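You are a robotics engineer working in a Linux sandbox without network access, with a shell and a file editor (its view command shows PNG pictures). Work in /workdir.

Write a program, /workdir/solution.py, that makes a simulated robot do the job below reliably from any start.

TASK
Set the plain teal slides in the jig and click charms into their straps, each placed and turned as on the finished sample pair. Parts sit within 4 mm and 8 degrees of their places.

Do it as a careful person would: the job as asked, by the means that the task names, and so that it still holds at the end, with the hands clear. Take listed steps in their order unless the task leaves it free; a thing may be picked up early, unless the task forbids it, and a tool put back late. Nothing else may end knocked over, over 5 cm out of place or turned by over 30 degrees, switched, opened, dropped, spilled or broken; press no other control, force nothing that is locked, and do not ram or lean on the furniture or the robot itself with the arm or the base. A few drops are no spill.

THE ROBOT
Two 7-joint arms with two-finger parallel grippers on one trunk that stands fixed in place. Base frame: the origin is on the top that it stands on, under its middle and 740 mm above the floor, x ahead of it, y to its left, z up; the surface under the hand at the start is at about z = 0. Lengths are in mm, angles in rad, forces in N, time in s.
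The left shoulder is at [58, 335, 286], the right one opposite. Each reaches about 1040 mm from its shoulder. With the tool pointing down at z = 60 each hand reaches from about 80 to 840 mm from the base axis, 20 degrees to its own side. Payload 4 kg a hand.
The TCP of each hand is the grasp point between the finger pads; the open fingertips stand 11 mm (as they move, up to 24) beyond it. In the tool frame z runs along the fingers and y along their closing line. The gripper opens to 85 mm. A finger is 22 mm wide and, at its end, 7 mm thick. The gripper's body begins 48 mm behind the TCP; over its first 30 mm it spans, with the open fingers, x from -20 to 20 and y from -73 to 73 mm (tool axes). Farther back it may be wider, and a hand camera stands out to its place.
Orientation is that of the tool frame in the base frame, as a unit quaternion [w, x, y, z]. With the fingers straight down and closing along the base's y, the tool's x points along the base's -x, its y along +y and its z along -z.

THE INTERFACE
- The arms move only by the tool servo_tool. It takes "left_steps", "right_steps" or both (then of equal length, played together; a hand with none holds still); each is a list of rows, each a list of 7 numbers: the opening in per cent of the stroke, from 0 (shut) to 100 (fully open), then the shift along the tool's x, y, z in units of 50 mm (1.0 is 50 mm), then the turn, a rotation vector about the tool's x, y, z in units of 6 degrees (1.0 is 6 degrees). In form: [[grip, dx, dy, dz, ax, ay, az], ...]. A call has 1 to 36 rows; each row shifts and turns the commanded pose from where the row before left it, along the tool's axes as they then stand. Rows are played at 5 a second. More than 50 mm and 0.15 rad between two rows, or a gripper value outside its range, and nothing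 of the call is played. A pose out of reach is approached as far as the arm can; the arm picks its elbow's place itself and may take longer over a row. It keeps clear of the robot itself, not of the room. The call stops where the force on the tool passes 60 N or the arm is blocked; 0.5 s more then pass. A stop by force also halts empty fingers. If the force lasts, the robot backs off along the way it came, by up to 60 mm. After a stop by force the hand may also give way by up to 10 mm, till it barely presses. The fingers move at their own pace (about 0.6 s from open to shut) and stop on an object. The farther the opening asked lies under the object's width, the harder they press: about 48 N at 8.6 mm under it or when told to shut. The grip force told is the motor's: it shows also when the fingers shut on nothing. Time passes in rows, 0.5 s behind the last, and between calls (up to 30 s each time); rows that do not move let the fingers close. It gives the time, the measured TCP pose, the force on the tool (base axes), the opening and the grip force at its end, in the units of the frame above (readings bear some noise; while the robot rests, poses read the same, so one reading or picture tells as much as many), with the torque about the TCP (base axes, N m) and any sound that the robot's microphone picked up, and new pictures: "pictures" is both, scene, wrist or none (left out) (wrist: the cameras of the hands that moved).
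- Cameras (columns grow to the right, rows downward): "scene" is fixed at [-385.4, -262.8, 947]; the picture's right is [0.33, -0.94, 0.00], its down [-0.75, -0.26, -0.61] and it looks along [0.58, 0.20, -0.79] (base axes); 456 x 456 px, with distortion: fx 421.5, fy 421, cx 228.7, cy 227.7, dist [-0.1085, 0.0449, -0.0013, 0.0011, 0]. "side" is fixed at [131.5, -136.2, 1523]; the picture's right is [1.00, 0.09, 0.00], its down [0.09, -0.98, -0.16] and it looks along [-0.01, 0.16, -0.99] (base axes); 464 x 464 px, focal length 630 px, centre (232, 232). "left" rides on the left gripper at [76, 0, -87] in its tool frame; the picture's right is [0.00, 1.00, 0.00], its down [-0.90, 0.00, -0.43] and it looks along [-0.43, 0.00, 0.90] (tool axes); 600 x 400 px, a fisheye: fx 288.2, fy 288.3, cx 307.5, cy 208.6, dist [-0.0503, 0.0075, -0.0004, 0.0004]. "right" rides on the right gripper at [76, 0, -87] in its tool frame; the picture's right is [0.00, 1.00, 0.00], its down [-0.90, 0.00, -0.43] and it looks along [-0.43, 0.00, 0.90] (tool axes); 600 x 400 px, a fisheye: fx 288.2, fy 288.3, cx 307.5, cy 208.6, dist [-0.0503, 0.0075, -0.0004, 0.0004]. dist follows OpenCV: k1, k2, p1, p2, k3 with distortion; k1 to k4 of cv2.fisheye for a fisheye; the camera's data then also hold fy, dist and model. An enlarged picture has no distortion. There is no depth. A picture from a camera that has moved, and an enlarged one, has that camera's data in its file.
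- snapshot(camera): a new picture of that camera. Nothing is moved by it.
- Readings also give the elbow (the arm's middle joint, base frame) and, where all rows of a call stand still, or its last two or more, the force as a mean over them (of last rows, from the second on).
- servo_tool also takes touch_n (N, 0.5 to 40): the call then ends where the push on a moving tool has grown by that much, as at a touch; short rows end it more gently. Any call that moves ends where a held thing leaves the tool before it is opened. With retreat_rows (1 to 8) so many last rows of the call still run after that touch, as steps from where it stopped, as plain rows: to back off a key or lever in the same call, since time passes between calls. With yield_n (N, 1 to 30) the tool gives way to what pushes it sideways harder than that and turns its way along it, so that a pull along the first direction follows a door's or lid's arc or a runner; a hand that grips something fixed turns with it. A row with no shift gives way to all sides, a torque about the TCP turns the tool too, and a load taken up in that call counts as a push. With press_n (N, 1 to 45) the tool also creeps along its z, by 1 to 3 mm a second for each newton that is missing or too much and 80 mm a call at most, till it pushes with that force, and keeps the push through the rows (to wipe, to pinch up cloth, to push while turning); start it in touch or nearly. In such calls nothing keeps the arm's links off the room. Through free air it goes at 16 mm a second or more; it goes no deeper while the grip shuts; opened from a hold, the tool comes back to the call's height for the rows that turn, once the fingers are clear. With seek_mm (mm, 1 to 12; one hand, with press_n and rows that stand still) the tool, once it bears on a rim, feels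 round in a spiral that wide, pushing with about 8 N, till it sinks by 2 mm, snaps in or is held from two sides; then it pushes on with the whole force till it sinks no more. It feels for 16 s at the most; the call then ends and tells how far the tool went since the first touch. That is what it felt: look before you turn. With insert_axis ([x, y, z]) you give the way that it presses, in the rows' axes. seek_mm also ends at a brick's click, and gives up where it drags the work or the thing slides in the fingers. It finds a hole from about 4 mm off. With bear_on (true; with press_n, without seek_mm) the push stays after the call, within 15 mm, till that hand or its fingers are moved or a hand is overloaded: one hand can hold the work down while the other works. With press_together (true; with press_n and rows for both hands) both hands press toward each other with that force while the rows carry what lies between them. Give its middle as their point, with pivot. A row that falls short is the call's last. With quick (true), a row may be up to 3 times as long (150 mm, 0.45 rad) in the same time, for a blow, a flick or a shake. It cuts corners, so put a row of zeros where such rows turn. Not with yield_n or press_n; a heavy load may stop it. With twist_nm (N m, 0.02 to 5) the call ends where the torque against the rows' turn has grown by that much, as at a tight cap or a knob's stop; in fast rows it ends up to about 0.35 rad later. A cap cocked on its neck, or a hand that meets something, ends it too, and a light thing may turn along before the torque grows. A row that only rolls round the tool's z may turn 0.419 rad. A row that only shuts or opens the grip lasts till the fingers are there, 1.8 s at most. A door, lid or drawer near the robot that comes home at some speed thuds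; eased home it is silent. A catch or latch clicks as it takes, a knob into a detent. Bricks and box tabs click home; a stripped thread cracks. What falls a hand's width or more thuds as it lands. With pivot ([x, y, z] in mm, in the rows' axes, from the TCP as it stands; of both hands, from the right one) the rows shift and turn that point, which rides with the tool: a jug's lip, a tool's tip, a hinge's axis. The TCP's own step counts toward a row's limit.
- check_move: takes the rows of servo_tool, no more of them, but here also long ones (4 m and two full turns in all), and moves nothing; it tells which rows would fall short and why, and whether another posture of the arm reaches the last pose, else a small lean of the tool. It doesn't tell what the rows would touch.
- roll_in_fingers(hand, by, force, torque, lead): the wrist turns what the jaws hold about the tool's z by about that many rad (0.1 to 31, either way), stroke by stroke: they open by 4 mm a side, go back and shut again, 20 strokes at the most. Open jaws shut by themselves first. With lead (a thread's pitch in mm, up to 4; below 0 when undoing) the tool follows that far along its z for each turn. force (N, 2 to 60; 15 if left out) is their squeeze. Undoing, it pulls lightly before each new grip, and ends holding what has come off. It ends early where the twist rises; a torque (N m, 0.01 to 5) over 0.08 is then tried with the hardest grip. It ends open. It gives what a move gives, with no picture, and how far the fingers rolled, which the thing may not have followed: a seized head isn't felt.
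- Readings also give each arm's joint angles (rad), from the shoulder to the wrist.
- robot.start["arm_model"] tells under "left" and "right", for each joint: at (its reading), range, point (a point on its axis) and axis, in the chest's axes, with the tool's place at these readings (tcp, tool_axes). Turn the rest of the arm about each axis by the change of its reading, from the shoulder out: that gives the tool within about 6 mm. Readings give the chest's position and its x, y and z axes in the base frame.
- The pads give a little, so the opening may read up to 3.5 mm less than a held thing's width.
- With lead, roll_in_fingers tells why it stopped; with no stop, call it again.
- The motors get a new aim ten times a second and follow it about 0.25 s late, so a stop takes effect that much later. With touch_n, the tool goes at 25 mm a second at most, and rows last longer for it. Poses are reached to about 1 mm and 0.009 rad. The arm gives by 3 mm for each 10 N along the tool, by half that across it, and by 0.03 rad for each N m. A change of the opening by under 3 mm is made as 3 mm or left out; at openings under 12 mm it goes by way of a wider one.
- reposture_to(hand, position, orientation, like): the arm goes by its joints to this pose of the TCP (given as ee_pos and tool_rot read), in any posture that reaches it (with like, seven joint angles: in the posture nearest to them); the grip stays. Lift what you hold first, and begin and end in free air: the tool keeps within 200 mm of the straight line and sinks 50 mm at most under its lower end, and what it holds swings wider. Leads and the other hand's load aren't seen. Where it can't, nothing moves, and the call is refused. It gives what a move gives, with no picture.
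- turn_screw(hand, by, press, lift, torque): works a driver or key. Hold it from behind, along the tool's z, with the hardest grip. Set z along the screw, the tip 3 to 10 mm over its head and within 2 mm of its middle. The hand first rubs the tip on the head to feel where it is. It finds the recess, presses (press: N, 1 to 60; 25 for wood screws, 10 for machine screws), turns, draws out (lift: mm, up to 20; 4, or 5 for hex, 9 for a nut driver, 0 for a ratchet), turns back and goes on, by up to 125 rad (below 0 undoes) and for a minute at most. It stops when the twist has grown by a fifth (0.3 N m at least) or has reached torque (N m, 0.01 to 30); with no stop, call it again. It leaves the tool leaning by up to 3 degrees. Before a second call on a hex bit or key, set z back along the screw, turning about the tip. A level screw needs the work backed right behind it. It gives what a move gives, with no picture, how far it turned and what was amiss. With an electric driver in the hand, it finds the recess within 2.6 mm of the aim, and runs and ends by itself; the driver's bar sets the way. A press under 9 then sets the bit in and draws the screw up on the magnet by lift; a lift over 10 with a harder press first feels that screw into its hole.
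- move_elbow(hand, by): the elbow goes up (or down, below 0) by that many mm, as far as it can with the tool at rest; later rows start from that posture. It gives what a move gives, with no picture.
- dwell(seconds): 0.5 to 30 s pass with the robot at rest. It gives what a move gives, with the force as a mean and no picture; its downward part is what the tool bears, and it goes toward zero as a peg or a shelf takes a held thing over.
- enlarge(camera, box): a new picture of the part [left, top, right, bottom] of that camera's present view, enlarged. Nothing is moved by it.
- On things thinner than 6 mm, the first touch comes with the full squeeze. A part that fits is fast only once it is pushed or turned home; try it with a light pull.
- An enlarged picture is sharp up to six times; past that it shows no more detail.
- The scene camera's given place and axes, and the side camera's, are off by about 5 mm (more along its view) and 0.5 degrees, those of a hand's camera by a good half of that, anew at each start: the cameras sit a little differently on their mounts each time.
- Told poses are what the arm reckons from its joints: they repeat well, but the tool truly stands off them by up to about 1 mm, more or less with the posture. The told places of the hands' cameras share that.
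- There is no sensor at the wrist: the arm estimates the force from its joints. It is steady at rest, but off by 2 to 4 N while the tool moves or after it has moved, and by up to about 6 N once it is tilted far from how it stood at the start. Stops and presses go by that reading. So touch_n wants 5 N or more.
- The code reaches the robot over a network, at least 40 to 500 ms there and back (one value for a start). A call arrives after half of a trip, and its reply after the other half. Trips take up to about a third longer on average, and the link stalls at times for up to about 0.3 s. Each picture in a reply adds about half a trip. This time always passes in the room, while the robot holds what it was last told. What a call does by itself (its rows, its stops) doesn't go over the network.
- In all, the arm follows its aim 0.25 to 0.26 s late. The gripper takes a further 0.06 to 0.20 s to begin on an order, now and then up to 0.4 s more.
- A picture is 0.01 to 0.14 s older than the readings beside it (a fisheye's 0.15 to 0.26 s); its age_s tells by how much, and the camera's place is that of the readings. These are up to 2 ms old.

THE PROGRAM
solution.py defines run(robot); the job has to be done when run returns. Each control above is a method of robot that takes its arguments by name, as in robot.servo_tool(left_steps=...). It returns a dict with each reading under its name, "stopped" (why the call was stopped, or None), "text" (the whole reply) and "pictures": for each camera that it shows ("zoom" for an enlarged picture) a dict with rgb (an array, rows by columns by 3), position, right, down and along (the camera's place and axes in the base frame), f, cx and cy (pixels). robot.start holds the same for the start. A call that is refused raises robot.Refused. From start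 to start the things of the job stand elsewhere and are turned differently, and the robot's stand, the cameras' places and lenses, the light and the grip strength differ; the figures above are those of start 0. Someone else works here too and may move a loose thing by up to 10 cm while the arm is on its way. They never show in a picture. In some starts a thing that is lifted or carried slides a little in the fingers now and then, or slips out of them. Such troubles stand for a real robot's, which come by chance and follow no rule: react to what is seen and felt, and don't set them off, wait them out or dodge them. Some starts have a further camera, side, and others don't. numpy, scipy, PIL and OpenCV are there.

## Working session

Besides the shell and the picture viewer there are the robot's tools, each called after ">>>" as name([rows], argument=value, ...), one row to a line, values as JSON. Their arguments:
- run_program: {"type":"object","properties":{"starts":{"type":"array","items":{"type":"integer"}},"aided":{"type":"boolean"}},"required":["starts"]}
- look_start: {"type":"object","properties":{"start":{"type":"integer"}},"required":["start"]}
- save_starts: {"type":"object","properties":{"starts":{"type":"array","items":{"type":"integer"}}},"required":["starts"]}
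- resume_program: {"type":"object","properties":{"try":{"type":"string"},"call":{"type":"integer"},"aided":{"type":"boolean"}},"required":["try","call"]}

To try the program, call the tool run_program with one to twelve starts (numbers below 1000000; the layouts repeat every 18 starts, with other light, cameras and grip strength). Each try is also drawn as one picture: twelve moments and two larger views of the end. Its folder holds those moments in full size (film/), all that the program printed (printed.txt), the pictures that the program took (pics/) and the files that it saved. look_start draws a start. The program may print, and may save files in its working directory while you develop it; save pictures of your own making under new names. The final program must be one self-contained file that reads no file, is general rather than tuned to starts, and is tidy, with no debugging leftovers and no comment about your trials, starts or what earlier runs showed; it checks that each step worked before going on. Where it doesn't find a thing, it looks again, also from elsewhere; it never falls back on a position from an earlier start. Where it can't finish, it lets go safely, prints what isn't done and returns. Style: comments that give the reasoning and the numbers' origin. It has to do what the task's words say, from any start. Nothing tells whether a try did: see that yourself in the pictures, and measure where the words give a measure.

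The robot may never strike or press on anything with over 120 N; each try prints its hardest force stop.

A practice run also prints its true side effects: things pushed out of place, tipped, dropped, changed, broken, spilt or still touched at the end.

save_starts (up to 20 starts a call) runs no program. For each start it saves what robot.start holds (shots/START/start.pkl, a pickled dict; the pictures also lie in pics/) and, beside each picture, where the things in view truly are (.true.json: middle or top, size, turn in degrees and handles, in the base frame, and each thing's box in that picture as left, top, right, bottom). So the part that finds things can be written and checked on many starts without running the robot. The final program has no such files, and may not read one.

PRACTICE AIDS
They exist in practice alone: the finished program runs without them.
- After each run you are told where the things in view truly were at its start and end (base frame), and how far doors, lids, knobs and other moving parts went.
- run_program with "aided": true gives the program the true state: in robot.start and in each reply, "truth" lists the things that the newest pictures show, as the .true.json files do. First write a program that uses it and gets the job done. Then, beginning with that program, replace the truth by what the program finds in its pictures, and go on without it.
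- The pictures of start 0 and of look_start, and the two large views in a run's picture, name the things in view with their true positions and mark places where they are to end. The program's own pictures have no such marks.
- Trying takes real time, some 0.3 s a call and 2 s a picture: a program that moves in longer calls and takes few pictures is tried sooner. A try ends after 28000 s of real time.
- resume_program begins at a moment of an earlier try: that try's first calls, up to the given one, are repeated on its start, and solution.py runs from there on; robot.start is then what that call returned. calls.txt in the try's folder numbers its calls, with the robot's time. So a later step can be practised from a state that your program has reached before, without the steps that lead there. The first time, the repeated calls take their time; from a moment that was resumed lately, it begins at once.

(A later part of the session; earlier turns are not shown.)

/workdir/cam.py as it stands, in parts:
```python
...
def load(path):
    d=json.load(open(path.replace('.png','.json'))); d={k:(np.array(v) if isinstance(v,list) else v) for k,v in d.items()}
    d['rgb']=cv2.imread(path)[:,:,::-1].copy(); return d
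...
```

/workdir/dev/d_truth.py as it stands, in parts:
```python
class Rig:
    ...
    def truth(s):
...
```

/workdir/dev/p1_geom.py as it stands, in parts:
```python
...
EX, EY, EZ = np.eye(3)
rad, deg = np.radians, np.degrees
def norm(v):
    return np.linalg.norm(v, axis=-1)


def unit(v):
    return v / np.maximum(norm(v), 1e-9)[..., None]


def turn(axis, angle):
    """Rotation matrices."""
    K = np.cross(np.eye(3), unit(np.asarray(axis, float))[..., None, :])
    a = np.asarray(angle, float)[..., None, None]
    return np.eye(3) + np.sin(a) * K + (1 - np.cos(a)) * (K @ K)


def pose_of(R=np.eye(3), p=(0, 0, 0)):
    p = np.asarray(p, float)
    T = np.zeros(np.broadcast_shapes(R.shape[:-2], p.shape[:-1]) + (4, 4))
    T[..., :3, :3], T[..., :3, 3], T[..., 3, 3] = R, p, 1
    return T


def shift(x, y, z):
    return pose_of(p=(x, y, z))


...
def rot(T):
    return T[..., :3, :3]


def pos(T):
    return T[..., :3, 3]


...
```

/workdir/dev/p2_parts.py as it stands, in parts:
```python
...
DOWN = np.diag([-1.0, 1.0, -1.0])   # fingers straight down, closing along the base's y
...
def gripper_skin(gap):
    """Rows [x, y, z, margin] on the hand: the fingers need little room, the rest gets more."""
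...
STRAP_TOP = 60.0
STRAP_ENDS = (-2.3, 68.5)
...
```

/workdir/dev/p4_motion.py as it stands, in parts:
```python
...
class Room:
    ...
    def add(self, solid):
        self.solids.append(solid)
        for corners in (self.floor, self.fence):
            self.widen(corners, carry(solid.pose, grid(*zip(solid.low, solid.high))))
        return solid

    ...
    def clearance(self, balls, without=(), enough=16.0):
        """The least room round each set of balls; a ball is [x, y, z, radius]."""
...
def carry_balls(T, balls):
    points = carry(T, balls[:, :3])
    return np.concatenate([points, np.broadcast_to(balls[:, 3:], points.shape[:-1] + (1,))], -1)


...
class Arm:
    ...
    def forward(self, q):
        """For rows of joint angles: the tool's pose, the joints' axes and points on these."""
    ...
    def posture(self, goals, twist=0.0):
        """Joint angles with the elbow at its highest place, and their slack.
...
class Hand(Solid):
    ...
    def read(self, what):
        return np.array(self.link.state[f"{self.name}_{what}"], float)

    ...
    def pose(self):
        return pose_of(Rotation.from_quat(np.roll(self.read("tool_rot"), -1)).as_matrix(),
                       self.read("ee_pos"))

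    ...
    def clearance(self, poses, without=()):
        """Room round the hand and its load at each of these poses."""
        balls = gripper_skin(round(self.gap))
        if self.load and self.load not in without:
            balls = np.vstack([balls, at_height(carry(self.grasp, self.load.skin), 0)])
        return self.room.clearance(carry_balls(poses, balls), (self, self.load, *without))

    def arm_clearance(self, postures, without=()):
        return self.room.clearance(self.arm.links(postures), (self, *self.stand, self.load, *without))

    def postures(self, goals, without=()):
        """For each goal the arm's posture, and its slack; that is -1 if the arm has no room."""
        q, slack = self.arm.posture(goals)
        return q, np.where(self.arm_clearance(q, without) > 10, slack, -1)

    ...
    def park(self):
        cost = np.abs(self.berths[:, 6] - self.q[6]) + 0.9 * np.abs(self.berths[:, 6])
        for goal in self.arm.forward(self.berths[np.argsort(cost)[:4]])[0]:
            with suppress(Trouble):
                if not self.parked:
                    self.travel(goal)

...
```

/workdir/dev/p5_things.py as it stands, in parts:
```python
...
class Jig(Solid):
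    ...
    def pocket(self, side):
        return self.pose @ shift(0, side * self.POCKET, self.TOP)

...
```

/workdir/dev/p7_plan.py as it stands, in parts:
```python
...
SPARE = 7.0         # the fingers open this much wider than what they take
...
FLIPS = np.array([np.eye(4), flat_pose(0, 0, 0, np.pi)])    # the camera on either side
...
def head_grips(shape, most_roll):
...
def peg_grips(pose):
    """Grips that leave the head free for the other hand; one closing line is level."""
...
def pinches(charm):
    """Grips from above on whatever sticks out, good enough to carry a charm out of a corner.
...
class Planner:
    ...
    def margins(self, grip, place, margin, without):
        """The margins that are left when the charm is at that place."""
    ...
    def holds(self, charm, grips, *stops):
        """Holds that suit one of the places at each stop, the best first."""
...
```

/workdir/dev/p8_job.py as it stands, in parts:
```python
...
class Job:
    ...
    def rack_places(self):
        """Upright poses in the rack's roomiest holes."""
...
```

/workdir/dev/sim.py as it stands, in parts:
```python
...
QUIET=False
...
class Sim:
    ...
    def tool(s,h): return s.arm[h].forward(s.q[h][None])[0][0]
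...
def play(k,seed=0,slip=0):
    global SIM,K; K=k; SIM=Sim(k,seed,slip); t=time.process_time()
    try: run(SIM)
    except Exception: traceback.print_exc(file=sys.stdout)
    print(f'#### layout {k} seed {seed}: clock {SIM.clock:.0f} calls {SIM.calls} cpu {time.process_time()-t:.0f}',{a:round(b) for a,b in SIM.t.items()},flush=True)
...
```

```bash
cd /workdir; head -20 /tmp/sim/a_14.txt; python - <<'EOF'
import pickle,numpy as np
T=pickle.load(open('data/truth.pkl','rb'))
for k in range(18):
    t=T[k]; 
    print(k,' | '.join(f"{x['name'][:18]} {x['centre'][0]:.0f},{x['centre'][1]:.0f},{x['centre'][2]:.0f} y{x['yaw']:.0f}" for x in t if 'slide' in x['name'] and ('plain' in x['name'] or 'finished left' in x['name'])))
EOF
```

```text
  12    19 slide -1 False [249. 135.   0.] 8.0
  14    22 slide 1 True [575.  -2.   0.] 0.0
  16    25 slide -1 True [ 575. -108.    0.] 0.0
  18    29 slide 1 False [258. 350.   0.] 135.0
  26    51 SIM: fell short right [ 3.05 -0.9   2.14  1.26  0.96  1.63  2.09]
  28    56 SIM: fell short right [ 3.05 -0.92  2.1   1.25  0.99  1.65  1.55]
  82   171 take right slide right -0.12 lean 0.0 width 78.0
  88   181 shut 0.0 55.5
  93   190 seat short 0.0
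  99   199 seated [ 0. -0. -3.] [-0.  0.  0.] 1.0
Setback: no hand reaches both the left slide and its pocket.
Setback: no hand reaches both the left slide and its pocket.
Setback: no hand reaches both the left slide and its pocket.
Setback: no hand reaches both the left slide and its pocket.
Setback: no hand reaches both the left slide and its pocket.
Setback: no hand reaches both the left slide and its pocket.
  99   199 ===== the heart charm on the right slide
  99   199 plan: handover to right slide
  99   199 take heart charm left 0.89 lean 0.0 width 6.0
 107   216 shut 0.0 6.0
0 plain teal left-fo 387,458,30 y146 | plain teal right-f 234,222,30 y-100
1 plain teal left-fo 450,600,30 y-92 | plain teal right-f 312,437,30 y74
2 plain teal left-fo 217,525,30 y-46 | plain teal right-f 259,328,30 y-107
3 plain teal left-fo 345,476,30 y-168 | plain teal right-f 325,211,30 y82
4 plain teal left-fo 460,411,30 y-121 | plain teal right-f 342,249,30 y-87
5 plain teal left-fo 362,287,30 y1 | plain teal right-f 174,70,30 y-92
6 plain teal left-fo 370,361,30 y88 | plain teal right-f 225,197,30 y-69
7 plain teal left-fo 189,668,30 y-38 | plain teal right-f 249,434,30 y-104
8 plain teal left-fo 422,450,30 y-60 | plain teal right-f 272,283,30 y-85
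9 plain teal left-fo 273,442,30 y-65 | plain teal right-f 271,238,30 y83
10 plain teal left-fo 421,312,30 y8 | plain teal right-f 223,161,30 y128
11 plain teal left-fo 322,338,30 y-68 | plain teal right-f 367,161,30 y-90
12 plain teal left-fo 296,173,30 y-90 | plain teal right-f 284,39,30 y83
13 plain teal left-fo 242,385,30 y92 | plain teal right-f 222,214,30 y-90
14 plain teal left-fo 258,350,30 y45 | plain teal right-f 249,135,30 y-82
15 plain teal left-fo 322,397,30 y-50 | plain teal right-f 205,213,30 y-94
16 plain teal left-fo 361,299,30 y76 | plain teal right-f 271,132,30 y-69
17 plain teal left-fo 307,412,30 y163 | plain teal right-f 334,201,30 y-74
```

```bash
cd /workdir; cat > /tmp/d7.py <<'EOF'
exec(open('/workdir/dev/sim.py').read().split("if __name__")[0])
K=14; SIM=Sim(14); job=Job(SIM); QUIET=True
for n in('jig','rack','slide','sign'):
    for t in SIM.things[n]: job.room.add(t)
slide=SIM.things['slide'][0]; pocket=SIM.things['jig'][0].pocket(1)
grips = pose_of(turn(EX, rad([0, 15, -15, 30, -30]))[:, None] @ turn(EZ, rad([90, -90])) @ DOWN,(np.mean(STRAP_ENDS), 0, STRAP_TOP - 2)).reshape(-1, 4, 4)
for h in job.hands:
    print(h.name,h.arm.low,h.arm.high)
    for g in grips:
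        q,s=h.arm.posture(np.array([slide.pose@g,pocket@g])); print(q[0],q[1],s,h.arm_clearance(q,job.hands))
EOF
python /tmp/d7.py
```

```text
left [-3.05  0.   -1.8   0.3  -2.2  -2.04 -3.05] [3.05 2.2  1.8  2.53 2.2  2.04 3.05]
[-0.25  0.36 -0.    2.68  0.    0.11 -0.54] [ 0.86  0.63 -0.    1.87  0.    0.65  0.71] [-0.15  0.63] [16. 16.]
[-0.25  0.36 -0.    2.68  0.    0.11  2.61] [ 0.86  0.63 -0.    1.87  0.    0.65 -2.43] [-0.15  0.62] [16. 16.]
[-0.41  0.45  0.    2.47 -0.21  0.47 -0.17] [0.97 0.74 0.   1.64 0.18 0.98 0.49] [0.06 0.74] [16. 16.]
[-0.41  0.45  0.    2.47 -0.21  0.47  2.97] [ 0.97  0.74  0.    1.64  0.18  0.98 -2.65] [0.06 0.4 ] [16. 16.]
[ 0.11  0.45  0.    2.9  -0.51 -0.42 -0.4 ] [ 0.72  0.57 -0.    2.07 -0.54  0.38  1.34] [-0.37  0.46] [16. 16.]
[ 0.11  0.45  0.    2.9  -0.51 -0.42  2.74] [ 0.72  0.57 -0.    2.07 -0.54  0.38 -1.8 ] [-0.37  0.46] [16. 16.]
[-0.5   0.61  0.    2.27 -0.21  0.77 -0.1 ] [1.04 0.9  0.   1.41 0.26 1.3  0.4 ] [0.26 0.74] [-17.35  16.  ]
[-0.5   0.61  0.    2.27 -0.21  0.77  3.04] [ 1.04  0.9   0.    1.4   0.26  1.31 -2.74] [0.02 0.31] [-17.35  16.  ]
[ 0.78  1.01  0.01  3.09 -0.59 -1.03 -1.24] [ 0.56  0.6   0.    2.23 -1.53  0.44  2.48] [-1.   0.3] [16. 16.]
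[ 0.78  0.99  0.01  3.08 -0.59 -1.01  1.92] [ 0.56  0.6   0.    2.23 -1.53  0.44 -0.67] [-1.   0.3] [16. 16.]
right [-3.05  0.   -1.8   0.3  -2.2  -2.04 -3.05] [3.05 2.2  1.8  2.53 2.2  2.04 3.05]
[ 1.33  1.35  0.    0.25  0.    1.54 -0.54] [ 0.86  0.62 -0.    1.88  0.    0.64 -2.43] [-0.05  0.62] [16. 16.]
[ 1.33  1.35 -0.    0.25  0.    1.54  2.6 ] [ 0.86  0.62 -0.    1.88  0.    0.64  0.72] [-0.05  0.62] [16. 16.]
[ 0.37 -2.58  1.17 -2.74  1.47  2.13 -3.09] [ 0.72  0.56 -0.    2.08 -0.55  0.38 -1.78] [-1.    0.46] [-230.39   16.  ]
[ 0.46 -2.37  2.63 -2.38 -0.01  2.03 -0.06] [ 0.72  0.56 -0.    2.08 -0.55  0.38  1.36] [-1.    0.45] [-177.11   16.  ]
[ 1.39  1.08 -0.    0.91  0.18  0.94 -0.7 ] [ 0.96  0.74  0.    1.66  0.18  0.97 -2.65] [0.61 0.4 ] [-14.39  16.  ]
[ 1.39  1.08 -0.    0.91  0.18  0.94  2.45] [0.96 0.74 0.   1.66 0.18 0.97 0.49] [0.61 0.74] [-14.39  16.  ]
[ 1.2   1.25  0.54  0.81 -0.14  1.61  0.1 ] [ 0.55  0.59  0.    2.24 -1.53  0.44 -0.66] [-1.    0.29] [16. 16.]
[ 1.2   1.25  0.54  0.82 -0.14  1.61 -3.05] [ 0.55  0.59  0.    2.24 -1.53  0.44  2.49] [-1.    0.29] [16. 16.]
[ 1.46  0.98 -0.    1.25  0.62  0.57 -1.14] [ 1.04  0.9   0.    1.42  0.27  1.3  -2.74] [0.95 0.31] [-27.21  16.  ]
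[ 1.46  0.98 -0.    1.25  0.62  0.57  2.  ] [1.04 0.9  0.   1.42 0.27 1.3  0.4 ] [0.95 0.75] [-27.21  16.  ]
```

```bash
cd /workdir; cat > /tmp/d7.py <<'EOF'
exec(open('/workdir/dev/sim.py').read().split("if __name__")[0])
_r=Sim.reply
def reply(s,*a,**k):
    if s.calls>15: print(s.calls,sys._getframe(1).f_code.co_name,s.q['right'],pos(s.tool('right')).round(),s.tool('right')[:3,2])
    if s.calls>34: raise SystemExit
    return _r(s,*a,**k)
Sim.reply=reply
play(14)
EOF
python /tmp/d7.py
```

```text
  12    19 slide -1 False [249. 135.   0.] 8.0
  14    22 slide 1 True [575.  -2.   0.] 0.0
  16    25 slide -1 True [ 575. -108.    0.] 0.0
16 check_move [ 2.91 -0.25  2.84  0.61  0.1   1.8   2.  ] [ 546. -329.  628.] [ 0.47  0.   -0.88]
17 servo_tool [ 2.91 -0.25  2.84  0.61  0.1   1.8   2.  ] [ 546. -329.  628.] [ 0.47  0.   -0.88]
  18    29 slide 1 False [258. 350.   0.] 135.0
18 check_move [ 2.91 -0.25  2.84  0.61  0.1   1.8   2.  ] [ 546. -329.  628.] [ 0.47  0.   -0.88]
19 servo_tool [ 2.91 -0.25  2.84  0.61  0.1   1.8   2.  ] [ 546. -329.  628.] [ 0.47  0.   -0.88]
20 check_move [ 2.91 -0.25  2.84  0.61  0.1   1.8   2.  ] [ 546. -329.  628.] [ 0.47  0.   -0.88]
21 servo_tool [ 2.91 -0.25  2.84  0.61  0.1   1.8   2.  ] [ 546. -329.  628.] [ 0.47  0.   -0.88]
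22 check_move [ 2.91 -0.25  2.84  0.61  0.1   1.8   2.  ] [ 546. -329.  628.] [ 0.47  0.   -0.88]
23 servo_tool [ 2.63 -0.68  2.69  1.37 -0.08  1.19  1.61] [ 585. -341.  200.] [-0.    0.34 -0.94]
24 move_elbow [ 2.8  -0.64  3.01  1.37 -0.28  1.23  1.77] [ 585. -341.  200.] [-0.    0.34 -0.94]
25 check_move [ 2.8  -0.64  3.01  1.37 -0.28  1.23  1.77] [ 585. -341.  200.] [-0.    0.34 -0.94]
  26    51 SIM: fell short right [ 3.05 -0.9   2.14  1.26  0.96  1.63  2.09]
26 servo_tool [ 3.05 -0.9   2.14  1.26  0.96  1.63  2.09] [ 580. -209.  198.] [-0.   -0.34 -0.94]
27 check_move [ 3.05 -0.9   2.14  1.26  0.96  1.63  2.09] [ 580. -209.  198.] [-0.   -0.34 -0.94]
  28    56 SIM: fell short right [ 3.05 -0.92  2.1   1.25  0.99  1.65  1.55]
28 servo_tool [ 3.05 -0.92  2.1   1.25  0.99  1.65  1.55] [ 581. -205.  197.] [-0.   -0.34 -0.94]
29 check_move [ 3.05 -0.92  2.1   1.25  0.99  1.65  1.55] [ 581. -205.  197.] [-0.   -0.34 -0.94]
30 servo_tool [ 2.49 -0.41  2.13  2.03  0.75  0.67  0.6 ] [ 513. -269.  198.] [ 0.34  0.   -0.94]
31 move_elbow [ 3.03 -0.27  2.88  2.01  0.23  0.53  1.11] [ 513. -269.  198.] [ 0.34  0.   -0.94]
32 check_move [ 3.03 -0.27  2.88  2.01  0.23  0.53  1.11] [ 513. -269.  198.] [ 0.34  0.   -0.94]
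33 servo_tool [ 3.03 -0.77  2.24  1.64  0.77  0.73 -0.14] [573. -39. 153.] [ 0.24  0.24 -0.94]
34 move_elbow [ 3.03 -0.76  2.26  1.64  0.75  0.72 -0.13] [573. -39. 153.] [ 0.24  0.24 -0.94]
35 check_move [ 3.03 -0.76  2.26  1.64  0.75  0.72 -0.13] [573. -39. 153.] [ 0.24  0.24 -0.94]
```

```bash
cd /workdir; sed -i 's/s.calls>15/s.calls>0/; s/s.calls>34/s.calls>17/' /tmp/d7.py; python /tmp/d7.py; python - <<'EOF'
import pickle,numpy as np
np.set_printoptions(precision=2,suppress=True,linewidth=200)
for k in range(18):
    s=pickle.load(open(f'/workdir/shots/{k}/start.pkl','rb'))
    print(k,*[np.array(s[f'{h}_{w}']) for h in('left','right') for w in('joint angles','ee_pos')])
EOF
```

```text
1 check_move [ 1.91 -0.63  1.31  1.71  0.61  1.61  2.51] [ 401. -367.  336.] [ 0. -0. -1.]
2 servo_tool [ 1.91 -0.63  1.31  1.71  0.61  1.61  2.51] [ 401. -367.  336.] [ 0. -0. -1.]
3 check_move [ 1.91 -0.63  1.31  1.71  0.61  1.61  2.51] [ 401. -367.  336.] [ 0. -0. -1.]
4 servo_tool [ 2.57 -0.34  2.01  0.63  0.54  1.84  1.82] [ 546. -329.  628.] [ 0.47  0.   -0.88]
5 move_elbow [ 2.91 -0.25  2.84  0.61  0.1   1.8   2.  ] [ 546. -329.  628.] [ 0.47  0.   -0.88]
6 check_move [ 2.91 -0.25  2.84  0.61  0.1   1.8   2.  ] [ 546. -329.  628.] [ 0.47  0.   -0.88]
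7 servo_tool [ 2.91 -0.25  2.84  0.61  0.1   1.8   2.  ] [ 546. -329.  628.] [ 0.47  0.   -0.88]
8 check_move [ 2.91 -0.25  2.84  0.61  0.1   1.8   2.  ] [ 546. -329.  628.] [ 0.47  0.   -0.88]
9 servo_tool [ 2.91 -0.25  2.84  0.61  0.1   1.8   2.  ] [ 546. -329.  628.] [ 0.47  0.   -0.88]
10 check_move [ 2.91 -0.25  2.84  0.61  0.1   1.8   2.  ] [ 546. -329.  628.] [ 0.47  0.   -0.88]
11 servo_tool [ 2.91 -0.25  2.84  0.61  0.1   1.8   2.  ] [ 546. -329.  628.] [ 0.47  0.   -0.88]
  12    19 slide -1 False [249. 135.   0.] 8.0
12 check_move [ 2.91 -0.25  2.84  0.61  0.1   1.8   2.  ] [ 546. -329.  628.] [ 0.47  0.   -0.88]
13 servo_tool [ 2.91 -0.25  2.84  0.61  0.1   1.8   2.  ] [ 546. -329.  628.] [ 0.47  0.   -0.88]
  14    22 slide 1 True [575.  -2.   0.] 0.0
14 check_move [ 2.91 -0.25  2.84  0.61  0.1   1.8   2.  ] [ 546. -329.  628.] [ 0.47  0.   -0.88]
15 servo_tool [ 2.91 -0.25  2.84  0.61  0.1   1.8   2.  ] [ 546. -329.  628.] [ 0.47  0.   -0.88]
  16    25 slide -1 True [ 575. -108.    0.] 0.0
16 check_move [ 2.91 -0.25  2.84  0.61  0.1   1.8   2.  ] [ 546. -329.  628.] [ 0.47  0.   -0.88]
17 servo_tool [ 2.91 -0.25  2.84  0.61  0.1   1.8   2.  ] [ 546. -329.  628.] [ 0.47  0.   -0.88]
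  18    29 slide 1 False [258. 350.   0.] 135.0
18 check_move [ 2.91 -0.25  2.84  0.61  0.1   1.8   2.  ] [ 546. -329.  628.] [ 0.47  0.   -0.88]
0 [-0.29  0.34 -0.94  1.58  0.28  1.37  2.46] [423.9 178.1 311.7] [-0.67  0.57 -1.19  1.46  0.52  1.46  2.62] [ 498.  -313.2  304.6]
1 [-0.14  0.54  0.54  1.42 -0.28  1.26 -2.44] [509.1 554.2 238.2] [ 0.83  0.43 -0.01  1.47  0.    1.24  2.3 ] [375.3  21.7 256.8]
2 [-0.17  0.12  0.32  1.73 -0.04  1.29 -2.64] [381.2 483.4 307.1] [ 0.85  0.4   0.02  1.4  -0.01  1.34  2.31] [375.4  19.5 291.3]
3 [-0.07  0.37 -0.69  1.68  0.25  1.18  2.47] [430.6 160.9 253.2] [-0.72  0.63 -1.45  1.54  0.62  1.52  2.4 ] [ 464.1 -282.7  308. ]
4 [-0.54  0.46 -1.04  1.55  0.4   1.36  2.6 ] [472.5 268.3 292.6] [-0.03  0.34 -0.69  1.46  0.21  1.42  2.48] [ 436.6 -144.8  329.9]
5 [ 0.68  0.5  -0.32  1.39  0.16  1.28  2.13] [373.2 -49.6 258.9] [ 0.78  0.46  1.48  1.76 -0.47  1.36 -2.34] [ 423.4 -417.4  281.5]
6 [ 0.46  0.71 -0.3   0.93  0.2   1.52  2.44] [543.3   7.6 284. ] [-0.92  0.72 -1.64  1.69  0.71  1.52  2.36] [ 434.4 -326.8  286.9]
7 [-0.42  0.48  0.41  1.34 -0.19  1.36 -2.31] [449.2 638.9 280.2] [ 0.92  0.44  0.06  1.23 -0.03  1.47  2.29] [373.   49.2 326.1]
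8 [-0.53  0.75 -1.3   1.39  0.72  1.52  2.42] [532.7 271.5 275.2] [ 0.02  0.4  -0.64  1.61  0.25  1.21  2.43] [ 439.1 -136.7  256.8]
9 [-0.23  0.55 -0.89  1.42  0.43  1.37  2.48] [508.4 192.2 277.9] [-0.35  0.53 -0.95  1.49  0.44  1.34  2.51] [ 496.2 -222.7  274. ]
10 [ 0.37  0.4  -0.31  1.27  0.12  1.49  2.47] [453.5  77.1 340.6] [ 1.88 -0.7   1.31  1.84  0.67  1.52  2.46] [ 391.8 -377.   292.4]
11 [ 0.4   0.63 -0.28  0.93  0.16  1.6   2.52] [541.   50.3 326.8] [ 0.39  0.51  1.02  1.45 -0.44  1.42 -2.5 ] [ 511.1 -438.8  290.3]
12 [ 0.71  0.84  0.07  0.54 -0.05  1.76  2.48] [538.7 -67.5 315.2] [-0.36  0.51  0.37  1.42 -0.19  1.25 -2.4 ] [ 477.8 -604.1  240.3]
13 [ 0.43  0.19 -0.28  1.55  0.05  1.41  2.43] [364.2  93.4 339.1] [-0.81  0.57 -1.48  1.51  0.56  1.57  2.49] [ 451.1 -302.7  339.3]
14 [ 0.43  0.68 -0.31  0.9   0.2   1.59  2.47] [542.8  27.3 312.1] [ 1.91 -0.63  1.31  1.71  0.61  1.61  2.51] [ 401.8 -367.3  336.4]
15 [-0.02  0.41 -0.68  1.65  0.27  1.18  2.42] [437.  143.7 245.9] [-0.1   0.36 -0.76  1.58  0.26  1.3   2.45] [ 433.3 -153.8  288. ]
16 [ 0.36  0.41 -0.35  1.24  0.13  1.52  2.46] [453.9  73.6 348.1] [ 1.    0.53  1.48  1.85 -0.55  1.29 -2.5 ] [ 432.1 -329.   245.4]
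17 [ 0.21  0.45 -0.5   1.52  0.22  1.24  2.4 ] [450.3  91.9 255.3] [ 0.68  0.5   1.24  1.52 -0.48  1.46 -2.56] [ 492.5 -373.   304.5]
```

```bash
cd /workdir; cat > /tmp/d7.py <<'EOF'
exec(open('/workdir/dev/sim.py').read().split("if __name__")[0])
K=14; SIM=Sim(14); job=Job(SIM); h=job.hands[1]
def test(a,b):
    s=np.linspace(0,1,21)[:,None]; q=a+s*(b-a); T=h.arm.forward(q)[0]; P=pos(T); u=unit(P[-1]-P[0]); d=norm(np.cross(P-P[0],u))
    print('dev',d.max().round(),'zmin',P[:,2].min().round(),P[0].round(),P[-1].round(),'xmax',P[:,0].max().round(),'y',P[:,1].min().round(),P[:,1].max().round(),h.clearance(T).min(),h.arm_clearance(q).min())
b=np.array([0,.25,0,.6,0,1.8,2.]); m=h.q*(1,0,1,1,1,1,1)
test(h.q,b); test(h.q,m); test(m,b)
test(h.q,np.array([0,.4,0,1.5,0,1.3,2.]))
test(h.q,np.array([0,.25,0,1.5,0,1.3,2.]))
EOF
python /tmp/d7.py;  for k in 12 14 15 16 17; do [ -f /tmp/sim/a_$k.txt ] && grep -h "NOWAY\|Setback\|SIM\|Not done\|Error\|####\|relocate" /tmp/sim/a_$k.txt | cut -c1-220 | uniq -c | sed 's/^ *1 //'; done; grep -n "reposture" -r runs/*/printed.txt | head -5; grep -h reposture runs/018*/calls.txt | head -5
```

```text
dev 104.0 zmin 336.0 [ 401. -367.  336.] [ 546. -329.  628.] xmax 546.0 y -384.0 -308.0 16.0 16.0
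dev 8.0 zmin 336.0 [ 401. -367.  336.] [ 382. -312.  415.] xmax 401.0 y -367.0 -312.0 16.0 16.0
dev 43.0 zmin 415.0 [ 382. -312.  415.] [ 546. -329.  628.] xmax 546.0 y -329.0 -278.0 16.0 16.0
dev 96.0 zmin 263.0 [ 401. -367.  336.] [ 503. -329.  263.] xmax 503.0 y -369.0 -310.0 16.0 16.0
dev 111.0 zmin 329.0 [ 401. -367.  336.] [ 502. -329.  329.] xmax 502.0 y -370.0 -315.0 16.0 16.0
NOWAY left q [ 1.26  1.13  0.19  0.66 -0.88  1.19  0.4 ] to [ 1.38  0.41  0.    1.92 -0.    0.81  0.36] [ 161. -454.  165.] [132. -58. 146.] clear [16. 16.] [16. 16.]
 119   236 plan: relocate
 178   350 plan: relocate
NOWAY left q [ 0.38  0.16  0.48  0.82 -0.14  1.71  0.61] to [ 1.53  0.76 -0.    1.55  0.    0.82  1.  ] [526. 306. 604.] [  79. -192.   67.] clear [16.    9.39] [16. 16.]
NOWAY left q [ 1.42  0.78 -0.19  1.55  0.19  0.83  0.85] to [ 1.02  0.61 -0.    1.63 -0.    0.9   0.55] [  79. -192.   63.] [312. -87. 125.] clear [ 9.39 16.  ] [16. 16.]
  26    51 SIM: fell short right [ 3.05 -0.9   2.14  1.26  0.96  1.63  2.09]
  28    56 SIM: fell short right [ 3.05 -0.92  2.1   1.25  0.99  1.65  1.55]
      6 Setback: no hand reaches both the left slide and its pocket.
NOWAY right q [ 0.1   0.99 -0.16  2.   -1.63  1.04  2.84] to [ 0.24  1.07  0.    1.98 -1.75  1.16  3.04] [435.  43.  95.] [441.  53.  58.] clear [16.   15.54] [16. 16.]
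Not done: the left slide is not in the jig; the heart charm on the left slide is not clicked in; the flower charm on the left slide is not clicked in; the star charm on the left slide is not clicked in; the fish charm on
#### layout 14 seed 0: clock 476 calls 239 cpu 70 {'check': 22, 'servo': 409, 'elbow': 23, 'look': 22}
NOWAY right q [-0.44  0.38 -0.49  1.39 -0.07  1.31  1.74] to [-0.14  0.52  0.    1.59 -0.39  1.12  1.76] [ 538. -304.  333.] [ 534. -292.  200.] clear [16. 16.] [16. 16.]
runs/018_start2/printed.txt:204:    self.link.call("reposture_to", hand=self.name, position=self.berth.tolist(),
runs/018_start2/printed.txt:239:    self.link.call("reposture_to", hand=self.name, position=self.berth.tolist(),
5 7.7 s reposture_to
8 15.2 s reposture_to
135 238.7 s reposture_to
209 383.3 s reposture_to
276 555.1 s reposture_to
```

```bash
cd /workdir; tail -n 12 /tmp/sim/a_12.txt; ps aux | grep "sim.py" | head; grep -A9 NOWAY /tmp/sim/a_12.txt | cut -c1-200 | head -50
```

```text
 266   519 ===== the star charm on the left slide
 266   519 plan: direct to left slide
 266   519 take star charm left 1.86 lean 0.0 width 22.9
NOWAY left q [ 0.38  0.16  0.48  0.82 -0.14  1.71  0.61] to [ 1.53  0.76 -0.    1.55  0.    0.82  1.  ] [526. 306. 604.] [  79. -192.   67.] clear [16.    9.39] [16. 16.]
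     1 22 579 [ 0.46  0.09  0.44  0.98 -0.07  1.63  0.61] limit
 278   540 shut 0.0 22.93
NOWAY left q [ 1.42  0.78 -0.19  1.55  0.19  0.83  0.85] to [ 1.02  0.61 -0.    1.63 -0.    0.9   0.55] [  79. -192.   63.] [312. -87. 125.] clear [ 9.39 16.  ] [16. 16.]
 285   551 insert short 0.0 [0. 0. 0.]
 287   554 offset 1.2 0.0
 292   562 press 20 [ 0.  0. -3.] [0. 0. 0.] 0
 293   564 press 28 [ 0.  0. -3.] [0. 0. 0.] 1
 294   566 ===== the star charm on the right slide
agent     4658  0.0  0.0   3660  2416 ?        S    16:33   0:00 xargs -P 2 -I{} sh -c python /workdir/dev/sim.py {} 0 0 > /tmp/sim/a_{}.txt 2>&1
agent     5001  0.0  0.1   5260  4188 ?        S    16:43   0:00 sh -c python /workdir/dev/sim.py 12 0 0 > /tmp/sim/a_12.txt 2>&1
agent     5301  0.0  0.1   5260  4216 ?        S    16:49   0:00 sh -c python /workdir/dev/sim.py 15 0 0 > /tmp/sim/a_15.txt 2>&1
agent     5349  0.0  0.0   4320  2648 ?        S    16:50   0:00 grep sim.py
NOWAY left q [ 1.26  1.13  0.19  0.66 -0.88  1.19  0.4 ] to [ 1.38  0.41  0.    1.92 -0.    0.81  0.36] [ 161. -454.  165.] [132. -58. 146.] clear [16. 16.] [16. 16.]
  78   156 take right slide left -0.41 lean 0.0 width 78.0
  87   176 shut 0.0 55.5
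  93   190 seat short 0.0
  99   199 seated [ 0. -0. -3.] [0. 0. 0.] 1.0
  99   199 take left slide right -0.42 lean 0.0 width 78.0
 108   219 shut 0.0 55.5
 113   227 seat short 0.0
 119   236 seated [ 0.  0. -3.] [-0.  0. -0.] 1.0
 119   236 ===== the heart charm on the left slide
--
NOWAY left q [ 0.38  0.16  0.48  0.82 -0.14  1.71  0.61] to [ 1.53  0.76 -0.    1.55  0.    0.82  1.  ] [526. 306. 604.] [  79. -192.   67.] clear [16.    9.39] [16. 16.]
     1 22 579 [ 0.46  0.09  0.44  0.98 -0.07  1.63  0.61] limit
 278   540 shut 0.0 22.93
NOWAY left q [ 1.42  0.78 -0.19  1.55  0.19  0.83  0.85] to [ 1.02  0.61 -0.    1.63 -0.    0.9   0.55] [  79. -192.   63.] [312. -87. 125.] clear [ 9.39 16.  ] [16. 16.]
 285   551 insert short 0.0 [0. 0. 0.]
 287   554 offset 1.2 0.0
 292   562 press 20 [ 0.  0. -3.] [0. 0. 0.] 0
 293   564 press 28 [ 0.  0. -3.] [0. 0. 0.] 1
 294   566 ===== the star charm on the right slide
```

```bash
cd /workdir; kill 5002; ls shots/12 shots/12/pics; python - <<'EOF'
import cv2,glob,numpy as np,json
ims=[]
for k in (12,5,14,7,1,10):
    f=glob.glob(f'/workdir/shots/{k}/pics/*scene.png')[0]; ims.append(cv2.imread(f))
cv2.imwrite('/tmp/a.png',np.vstack([np.hstack(ims[:3]),np.hstack(ims[3:])]))
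import pickle
T=pickle.load(open('data/truth.pkl','rb'))
for t in T[12]: print(t['name'],np.round(t['centre']),t.get('size'))
EOF
```

```text
shots/12:
pics
start.pkl

shots/12/pics:
000_left.json
000_left.png
000_left.true.json
000_right.json
000_right.png
000_right.true.json
000_scene.json
000_scene.png
000_scene.true.json
000_side.json
000_side.png
000_side.true.json
plain teal left-foot slide [296. 173.  30.] [85.0, 214.0, 60.0]
plain teal right-foot slide [284.  39.  30.] [85.0, 214.0, 60.0]
star charm [  78. -191.    9.] [24.0, 22.0, 17.0]
heart charm [  15. -250.    8.] [23.0, 21.0, 17.0]
fish charm [ 121. -122.    7.] [23.0, 14.0, 17.0]
flower charm [ 235. -288.    9.] [21.0, 23.0, 17.0]
flower charm [ 438. -352.    9.] [21.0, 23.0, 17.0]
star charm [  55. -438.    9.] [24.0, 22.0, 17.0]
heart charm [ 228. -479.   11.] [23.0, 21.0, 17.0]
fish charm [ 454. -478.    7.] [23.0, 14.0, 17.0]
sandal strap [ 435. -720.   35.] [79.0, 52.0, 69.0]
finished left-foot sample [ 525. -102.   38.] [85.0, 214.0, 69.0]
left-foot massage sole [ 265. -645.   15.] [92.0, 243.0, 29.0]
sample sign [ 534. -375.   46.] [160.0, 83.0, 92.0]
large red knob [ 322. -761.   12.] [24.0, 24.0, 16.0]
finished right-foot sample [ 525. -208.   38.] [85.0, 214.0, 69.0]
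```

View /tmp/a.png

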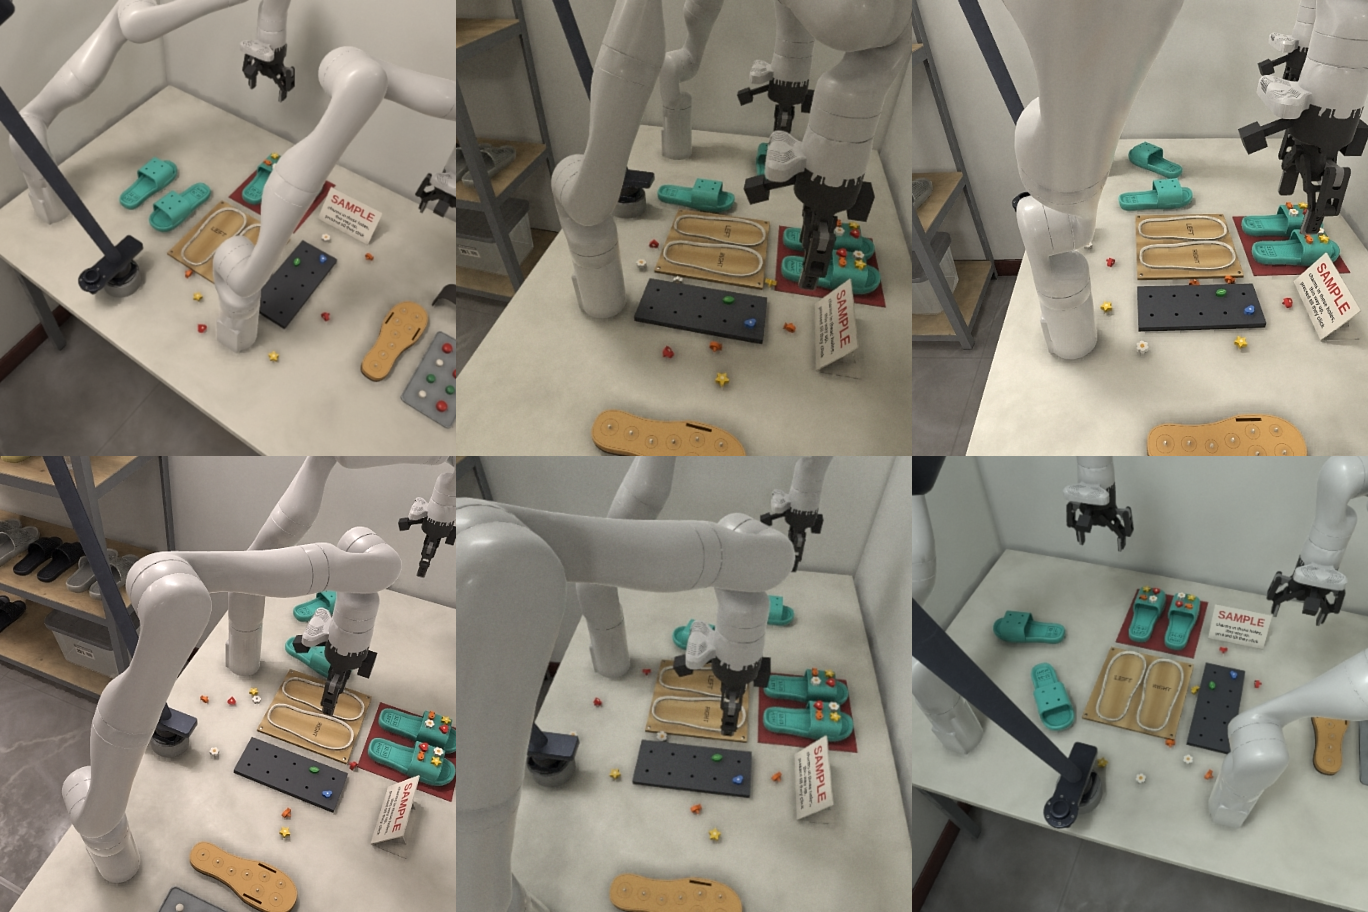

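```bash
cd /workdir; cat > /tmp/d7.py <<'EOF'
exec(open('/workdir/dev/sim.py').read().split("if __name__")[0])
K=12; SIM=Sim(12); job=Job(SIM)
for h in job.hands: h.park()
for n,ts in SIM.things.items():
    for t in ts: job.room.add(t)
job.rack=SIM.things['rack'][0]
print(job.room.fence,job.room.floor)
star=SIM.things['star'][1]; h=job.hands[1]; a=h.arm; print(pos(star.pose),a.upper,a.fore,a.wrist,a.shoulder)
for lean in (20,30,40,45,50,60):
  for az in (-135,-90,-45):
    R=turn(np.cross(EZ,turn(EZ,rad(az))@EX),rad(lean))@turn(EZ,np.arange(4)*np.pi/2)@DOWN
    T=pose_of(R,pos(star.pose)+(0,0,5))@shift(0,0,-20)
    q,s=a.posture(T); q2,s2=a.posture(T@shift(0,0,-32)); print(lean,az,s,s2,h.arm_clearance(q,job.hands),q[0])
t=time.time(); pl=job.planner
print(len(pl.holds(star,head_grips(star.shape,45),[star.pose])),time.time()-t)
print(len(pl.holds(star,pinches(star),[star.pose])),time.time()-t)
print(len(pl.holds(star,head_grips(star.shape,45),[star.pose],job.rack_places())),time.time()-t)
print(len(pl.holds(star,peg_grips(star.pose),[star.pose])),time.time()-t)
EOF
python /tmp/d7.py
```

```text
[[-300.  -740.5]
 [ 693.   480. ]] [[ -58.55 -554.05]
 [ 693.    277.  ]]
[  55. -438.    8.] 420.8094448853846 314.3751894074288 309.5001177286555 [  59.8 -330.1  285.8]
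20 -135 [-0.11 -0.11 -0.11 -0.11] [-0.06 -0.06 -0.06 -0.06] [16. 16. 16. 16.] [-2.    0.59  0.    2.64 -0.47  0.27 -0.66]
20 -90 [-0.06 -0.06 -0.06 -0.09] [-0.01 -0.01 -0.01 -0.08] [16. 16. 16. 16.] [-1.6   0.58  0.    2.59  0.03  0.31 -1.57]
20 -45 [-0.12 -0.12 -0.12 -0.12] [-0.07 -0.07 -0.07 -0.07] [16. 16. 16. 16.] [-1.2   0.59  0.    2.65  0.56  0.26 -2.51]
30 -135 [0.04 0.04 0.04 0.04] [0.1 0.1 0.1 0.1] [16. 16. 16. 16.] [-2.07  0.68  0.    2.49 -0.3   0.49 -0.76]
30 -90 [ 0.09  0.09  0.09 -0.08] [ 0.15  0.15  0.15 -0.08] [16. 16. 16. 16.] [-1.59  0.68  0.    2.44  0.02  0.55 -1.57]
30 -45 [0.03 0.03 0.03 0.03] [0.08 0.08 0.08 0.08] [16. 16. 16. 16.] [-1.11  0.68  0.    2.51  0.35  0.48 -2.39]
40 -135 [0.18 0.18 0.18 0.18] [0.25 0.25 0.25 0.25] [16. 16. 16. 16.] [-2.11  0.8   0.    2.35 -0.24  0.7  -0.78]
40 -90 [ 0.25  0.25  0.25 -0.08] [ 0.31  0.31  0.31 -0.08] [16. 16. 16. 16.] [-1.59  0.8   0.    2.28  0.02  0.76 -1.57]
40 -45 [0.17 0.17 0.17 0.17] [0.23 0.23 0.23 0.23] [16. 16. 16. 16.] [-1.06  0.8   0.    2.36  0.28  0.68 -2.36]
45 -135 [0.26 0.26 0.26 0.26] [0.32 0.32 0.32 0.32] [13.49 13.49 13.49 13.49] [-2.13  0.86  0.    2.27 -0.23  0.79 -0.79]
45 -90 [ 0.32  0.32  0.32 -0.08] [ 0.39  0.39  0.39 -0.08] [13.49 13.49 13.49 13.49] [-1.59  0.86  0.    2.21  0.02  0.85 -1.57]
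45 -45 [0.24 0.24 0.24 0.24] [0.3 0.3 0.3 0.3] [13.49 13.49 13.49 13.49] [-1.04  0.86  0.    2.29  0.26  0.78 -2.36]
50 -135 [0.33 0.33 0.33 0.33] [0.39 0.39 0.39 0.39] [-0.01 -0.01 -0.01 -0.01] [-2.14  0.92  0.    2.2  -0.21  0.89 -0.79]
50 -90 [ 0.39  0.39  0.39 -0.08] [ 0.46  0.46  0.46 -0.08] [-1.91 -1.91 -1.91 -1.91] [-1.59  0.93  0.    2.14  0.01  0.95 -1.57]
50 -45 [0.31 0.31 0.31 0.31] [0.38 0.38 0.38 0.38] [-0.01 -0.01 -0.01 -0.01] [-1.03  0.92  0.    2.22  0.24  0.87 -2.36]
60 -135 [0.46 0.46 0.46 0.46] [0.54 0.54 0.54 0.54] [-30. -30. -30. -30.] [-2.16  1.06  0.    2.07 -0.19  1.06 -0.79]
60 -90 [ 0.53  0.53  0.53 -0.08] [ 0.61  0.61  0.61 -0.08] [-34.86 -34.86 -34.86 -34.86] [-1.59  1.06  0.    2.    0.01  1.13 -1.57]
60 -45 [0.45 0.45 0.45 0.45] [0.52 0.52 0.52 0.52] [-30. -30. -30. -30.] [-1.01  1.06  0.    2.08  0.22  1.05 -2.35]
0 5.747828960418701
0 13.574272155761719
0 54.599764823913574
0 54.70434594154358
```

```bash
cd /workdir; cat > /tmp/d7.py <<'EOF'
exec(open('/workdir/dev/sim.py').read().split("if __name__")[0])
K=12; SIM=Sim(12); job=Job(SIM)
for h in job.hands: h.park()
for n,ts in SIM.things.items():
    for t in ts: job.room.add(t)
job.rack=SIM.things['rack'][0]
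star=SIM.things['star'][1]; h=job.hands[1]; a=h.arm; pl=job.planner
for g in head_grips(star.shape,45):
    d=(rot(star.pose)@g.R)[:,2]
    if d[1]<0.4: continue
    m=pl.margins(g,star.pose,g.margin,(star,*job.hands)); i=m.argmax()
    out=[]
    for f in FLIPS:
        T=star.pose@g.poses[i]@f; w=np.array([T,T@shift(0,0,-32)]); skin=carry_balls(w,gripper_skin(round(g.width+SPARE)))
        out+=[job.room.clearance(skin,(star,*job.hands),1.0),h.postures(w,job.hands)[1]]
    print(d,g.margin.max().round(1),m.max().round(1),*out)
EOF
python /tmp/d7.py
```

```text
[ 0.26  0.66 -0.71] 7.0 2.0 [-57.47 -54.64] [ 0.32 -1.  ] [-29.18 -25.48] [-0.08 -1.  ]
[ 0.19  0.46 -0.87] 7.0 2.0 [-35.54 -24.74] [0.11 0.17] [-8.07 -2.87] [-0.08 -0.06]
[ 0.05  0.71 -0.71] 7.0 2.0 [-55.53 -54.6 ] [ 0.3 -1. ] [-24.63 -24.9 ] [-0.09 -1.  ]
[ 0.03  0.5  -0.87] 7.0 2.0 [-30.18 -24.65] [0.09 0.15] [-0.52 -2.79] [-0.08 -0.09]
[-0.17  0.69 -0.71] 7.0 2.0 [-56.96 -54.64] [ 0.31 -1.  ] [-27.26 -24.94] [-0.08 -1.  ]
[-0.12  0.49 -0.87] 7.0 2.0 [-33.28 -24.74] [0.09 0.15] [-4.78 -2.87] [-0.08 -0.06]
[-0.37  0.6  -0.71] 7.0 2.0 [-36.95 -44.7 ] [0.26 0.33] [-11.63 -15.71] [-0.08 -0.05]
[-0.26  0.42 -0.87] 7.0 2.0 [-21.34 -23.03] [0.05 0.11] [1. 1.] [-0.08 -0.04]
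[-0.54  0.45 -0.71] 7.0 2.0 [-30.64 -28.11] [0.24 0.3 ] [ -2.18 -11.12] [-0.09 -0.05]
[ 0.45  0.54 -0.71] 7.0 2.0 [ -3.14 -13.44] [-0.09 -0.06] [-34.8  -35.44] [0.25 0.32]
```

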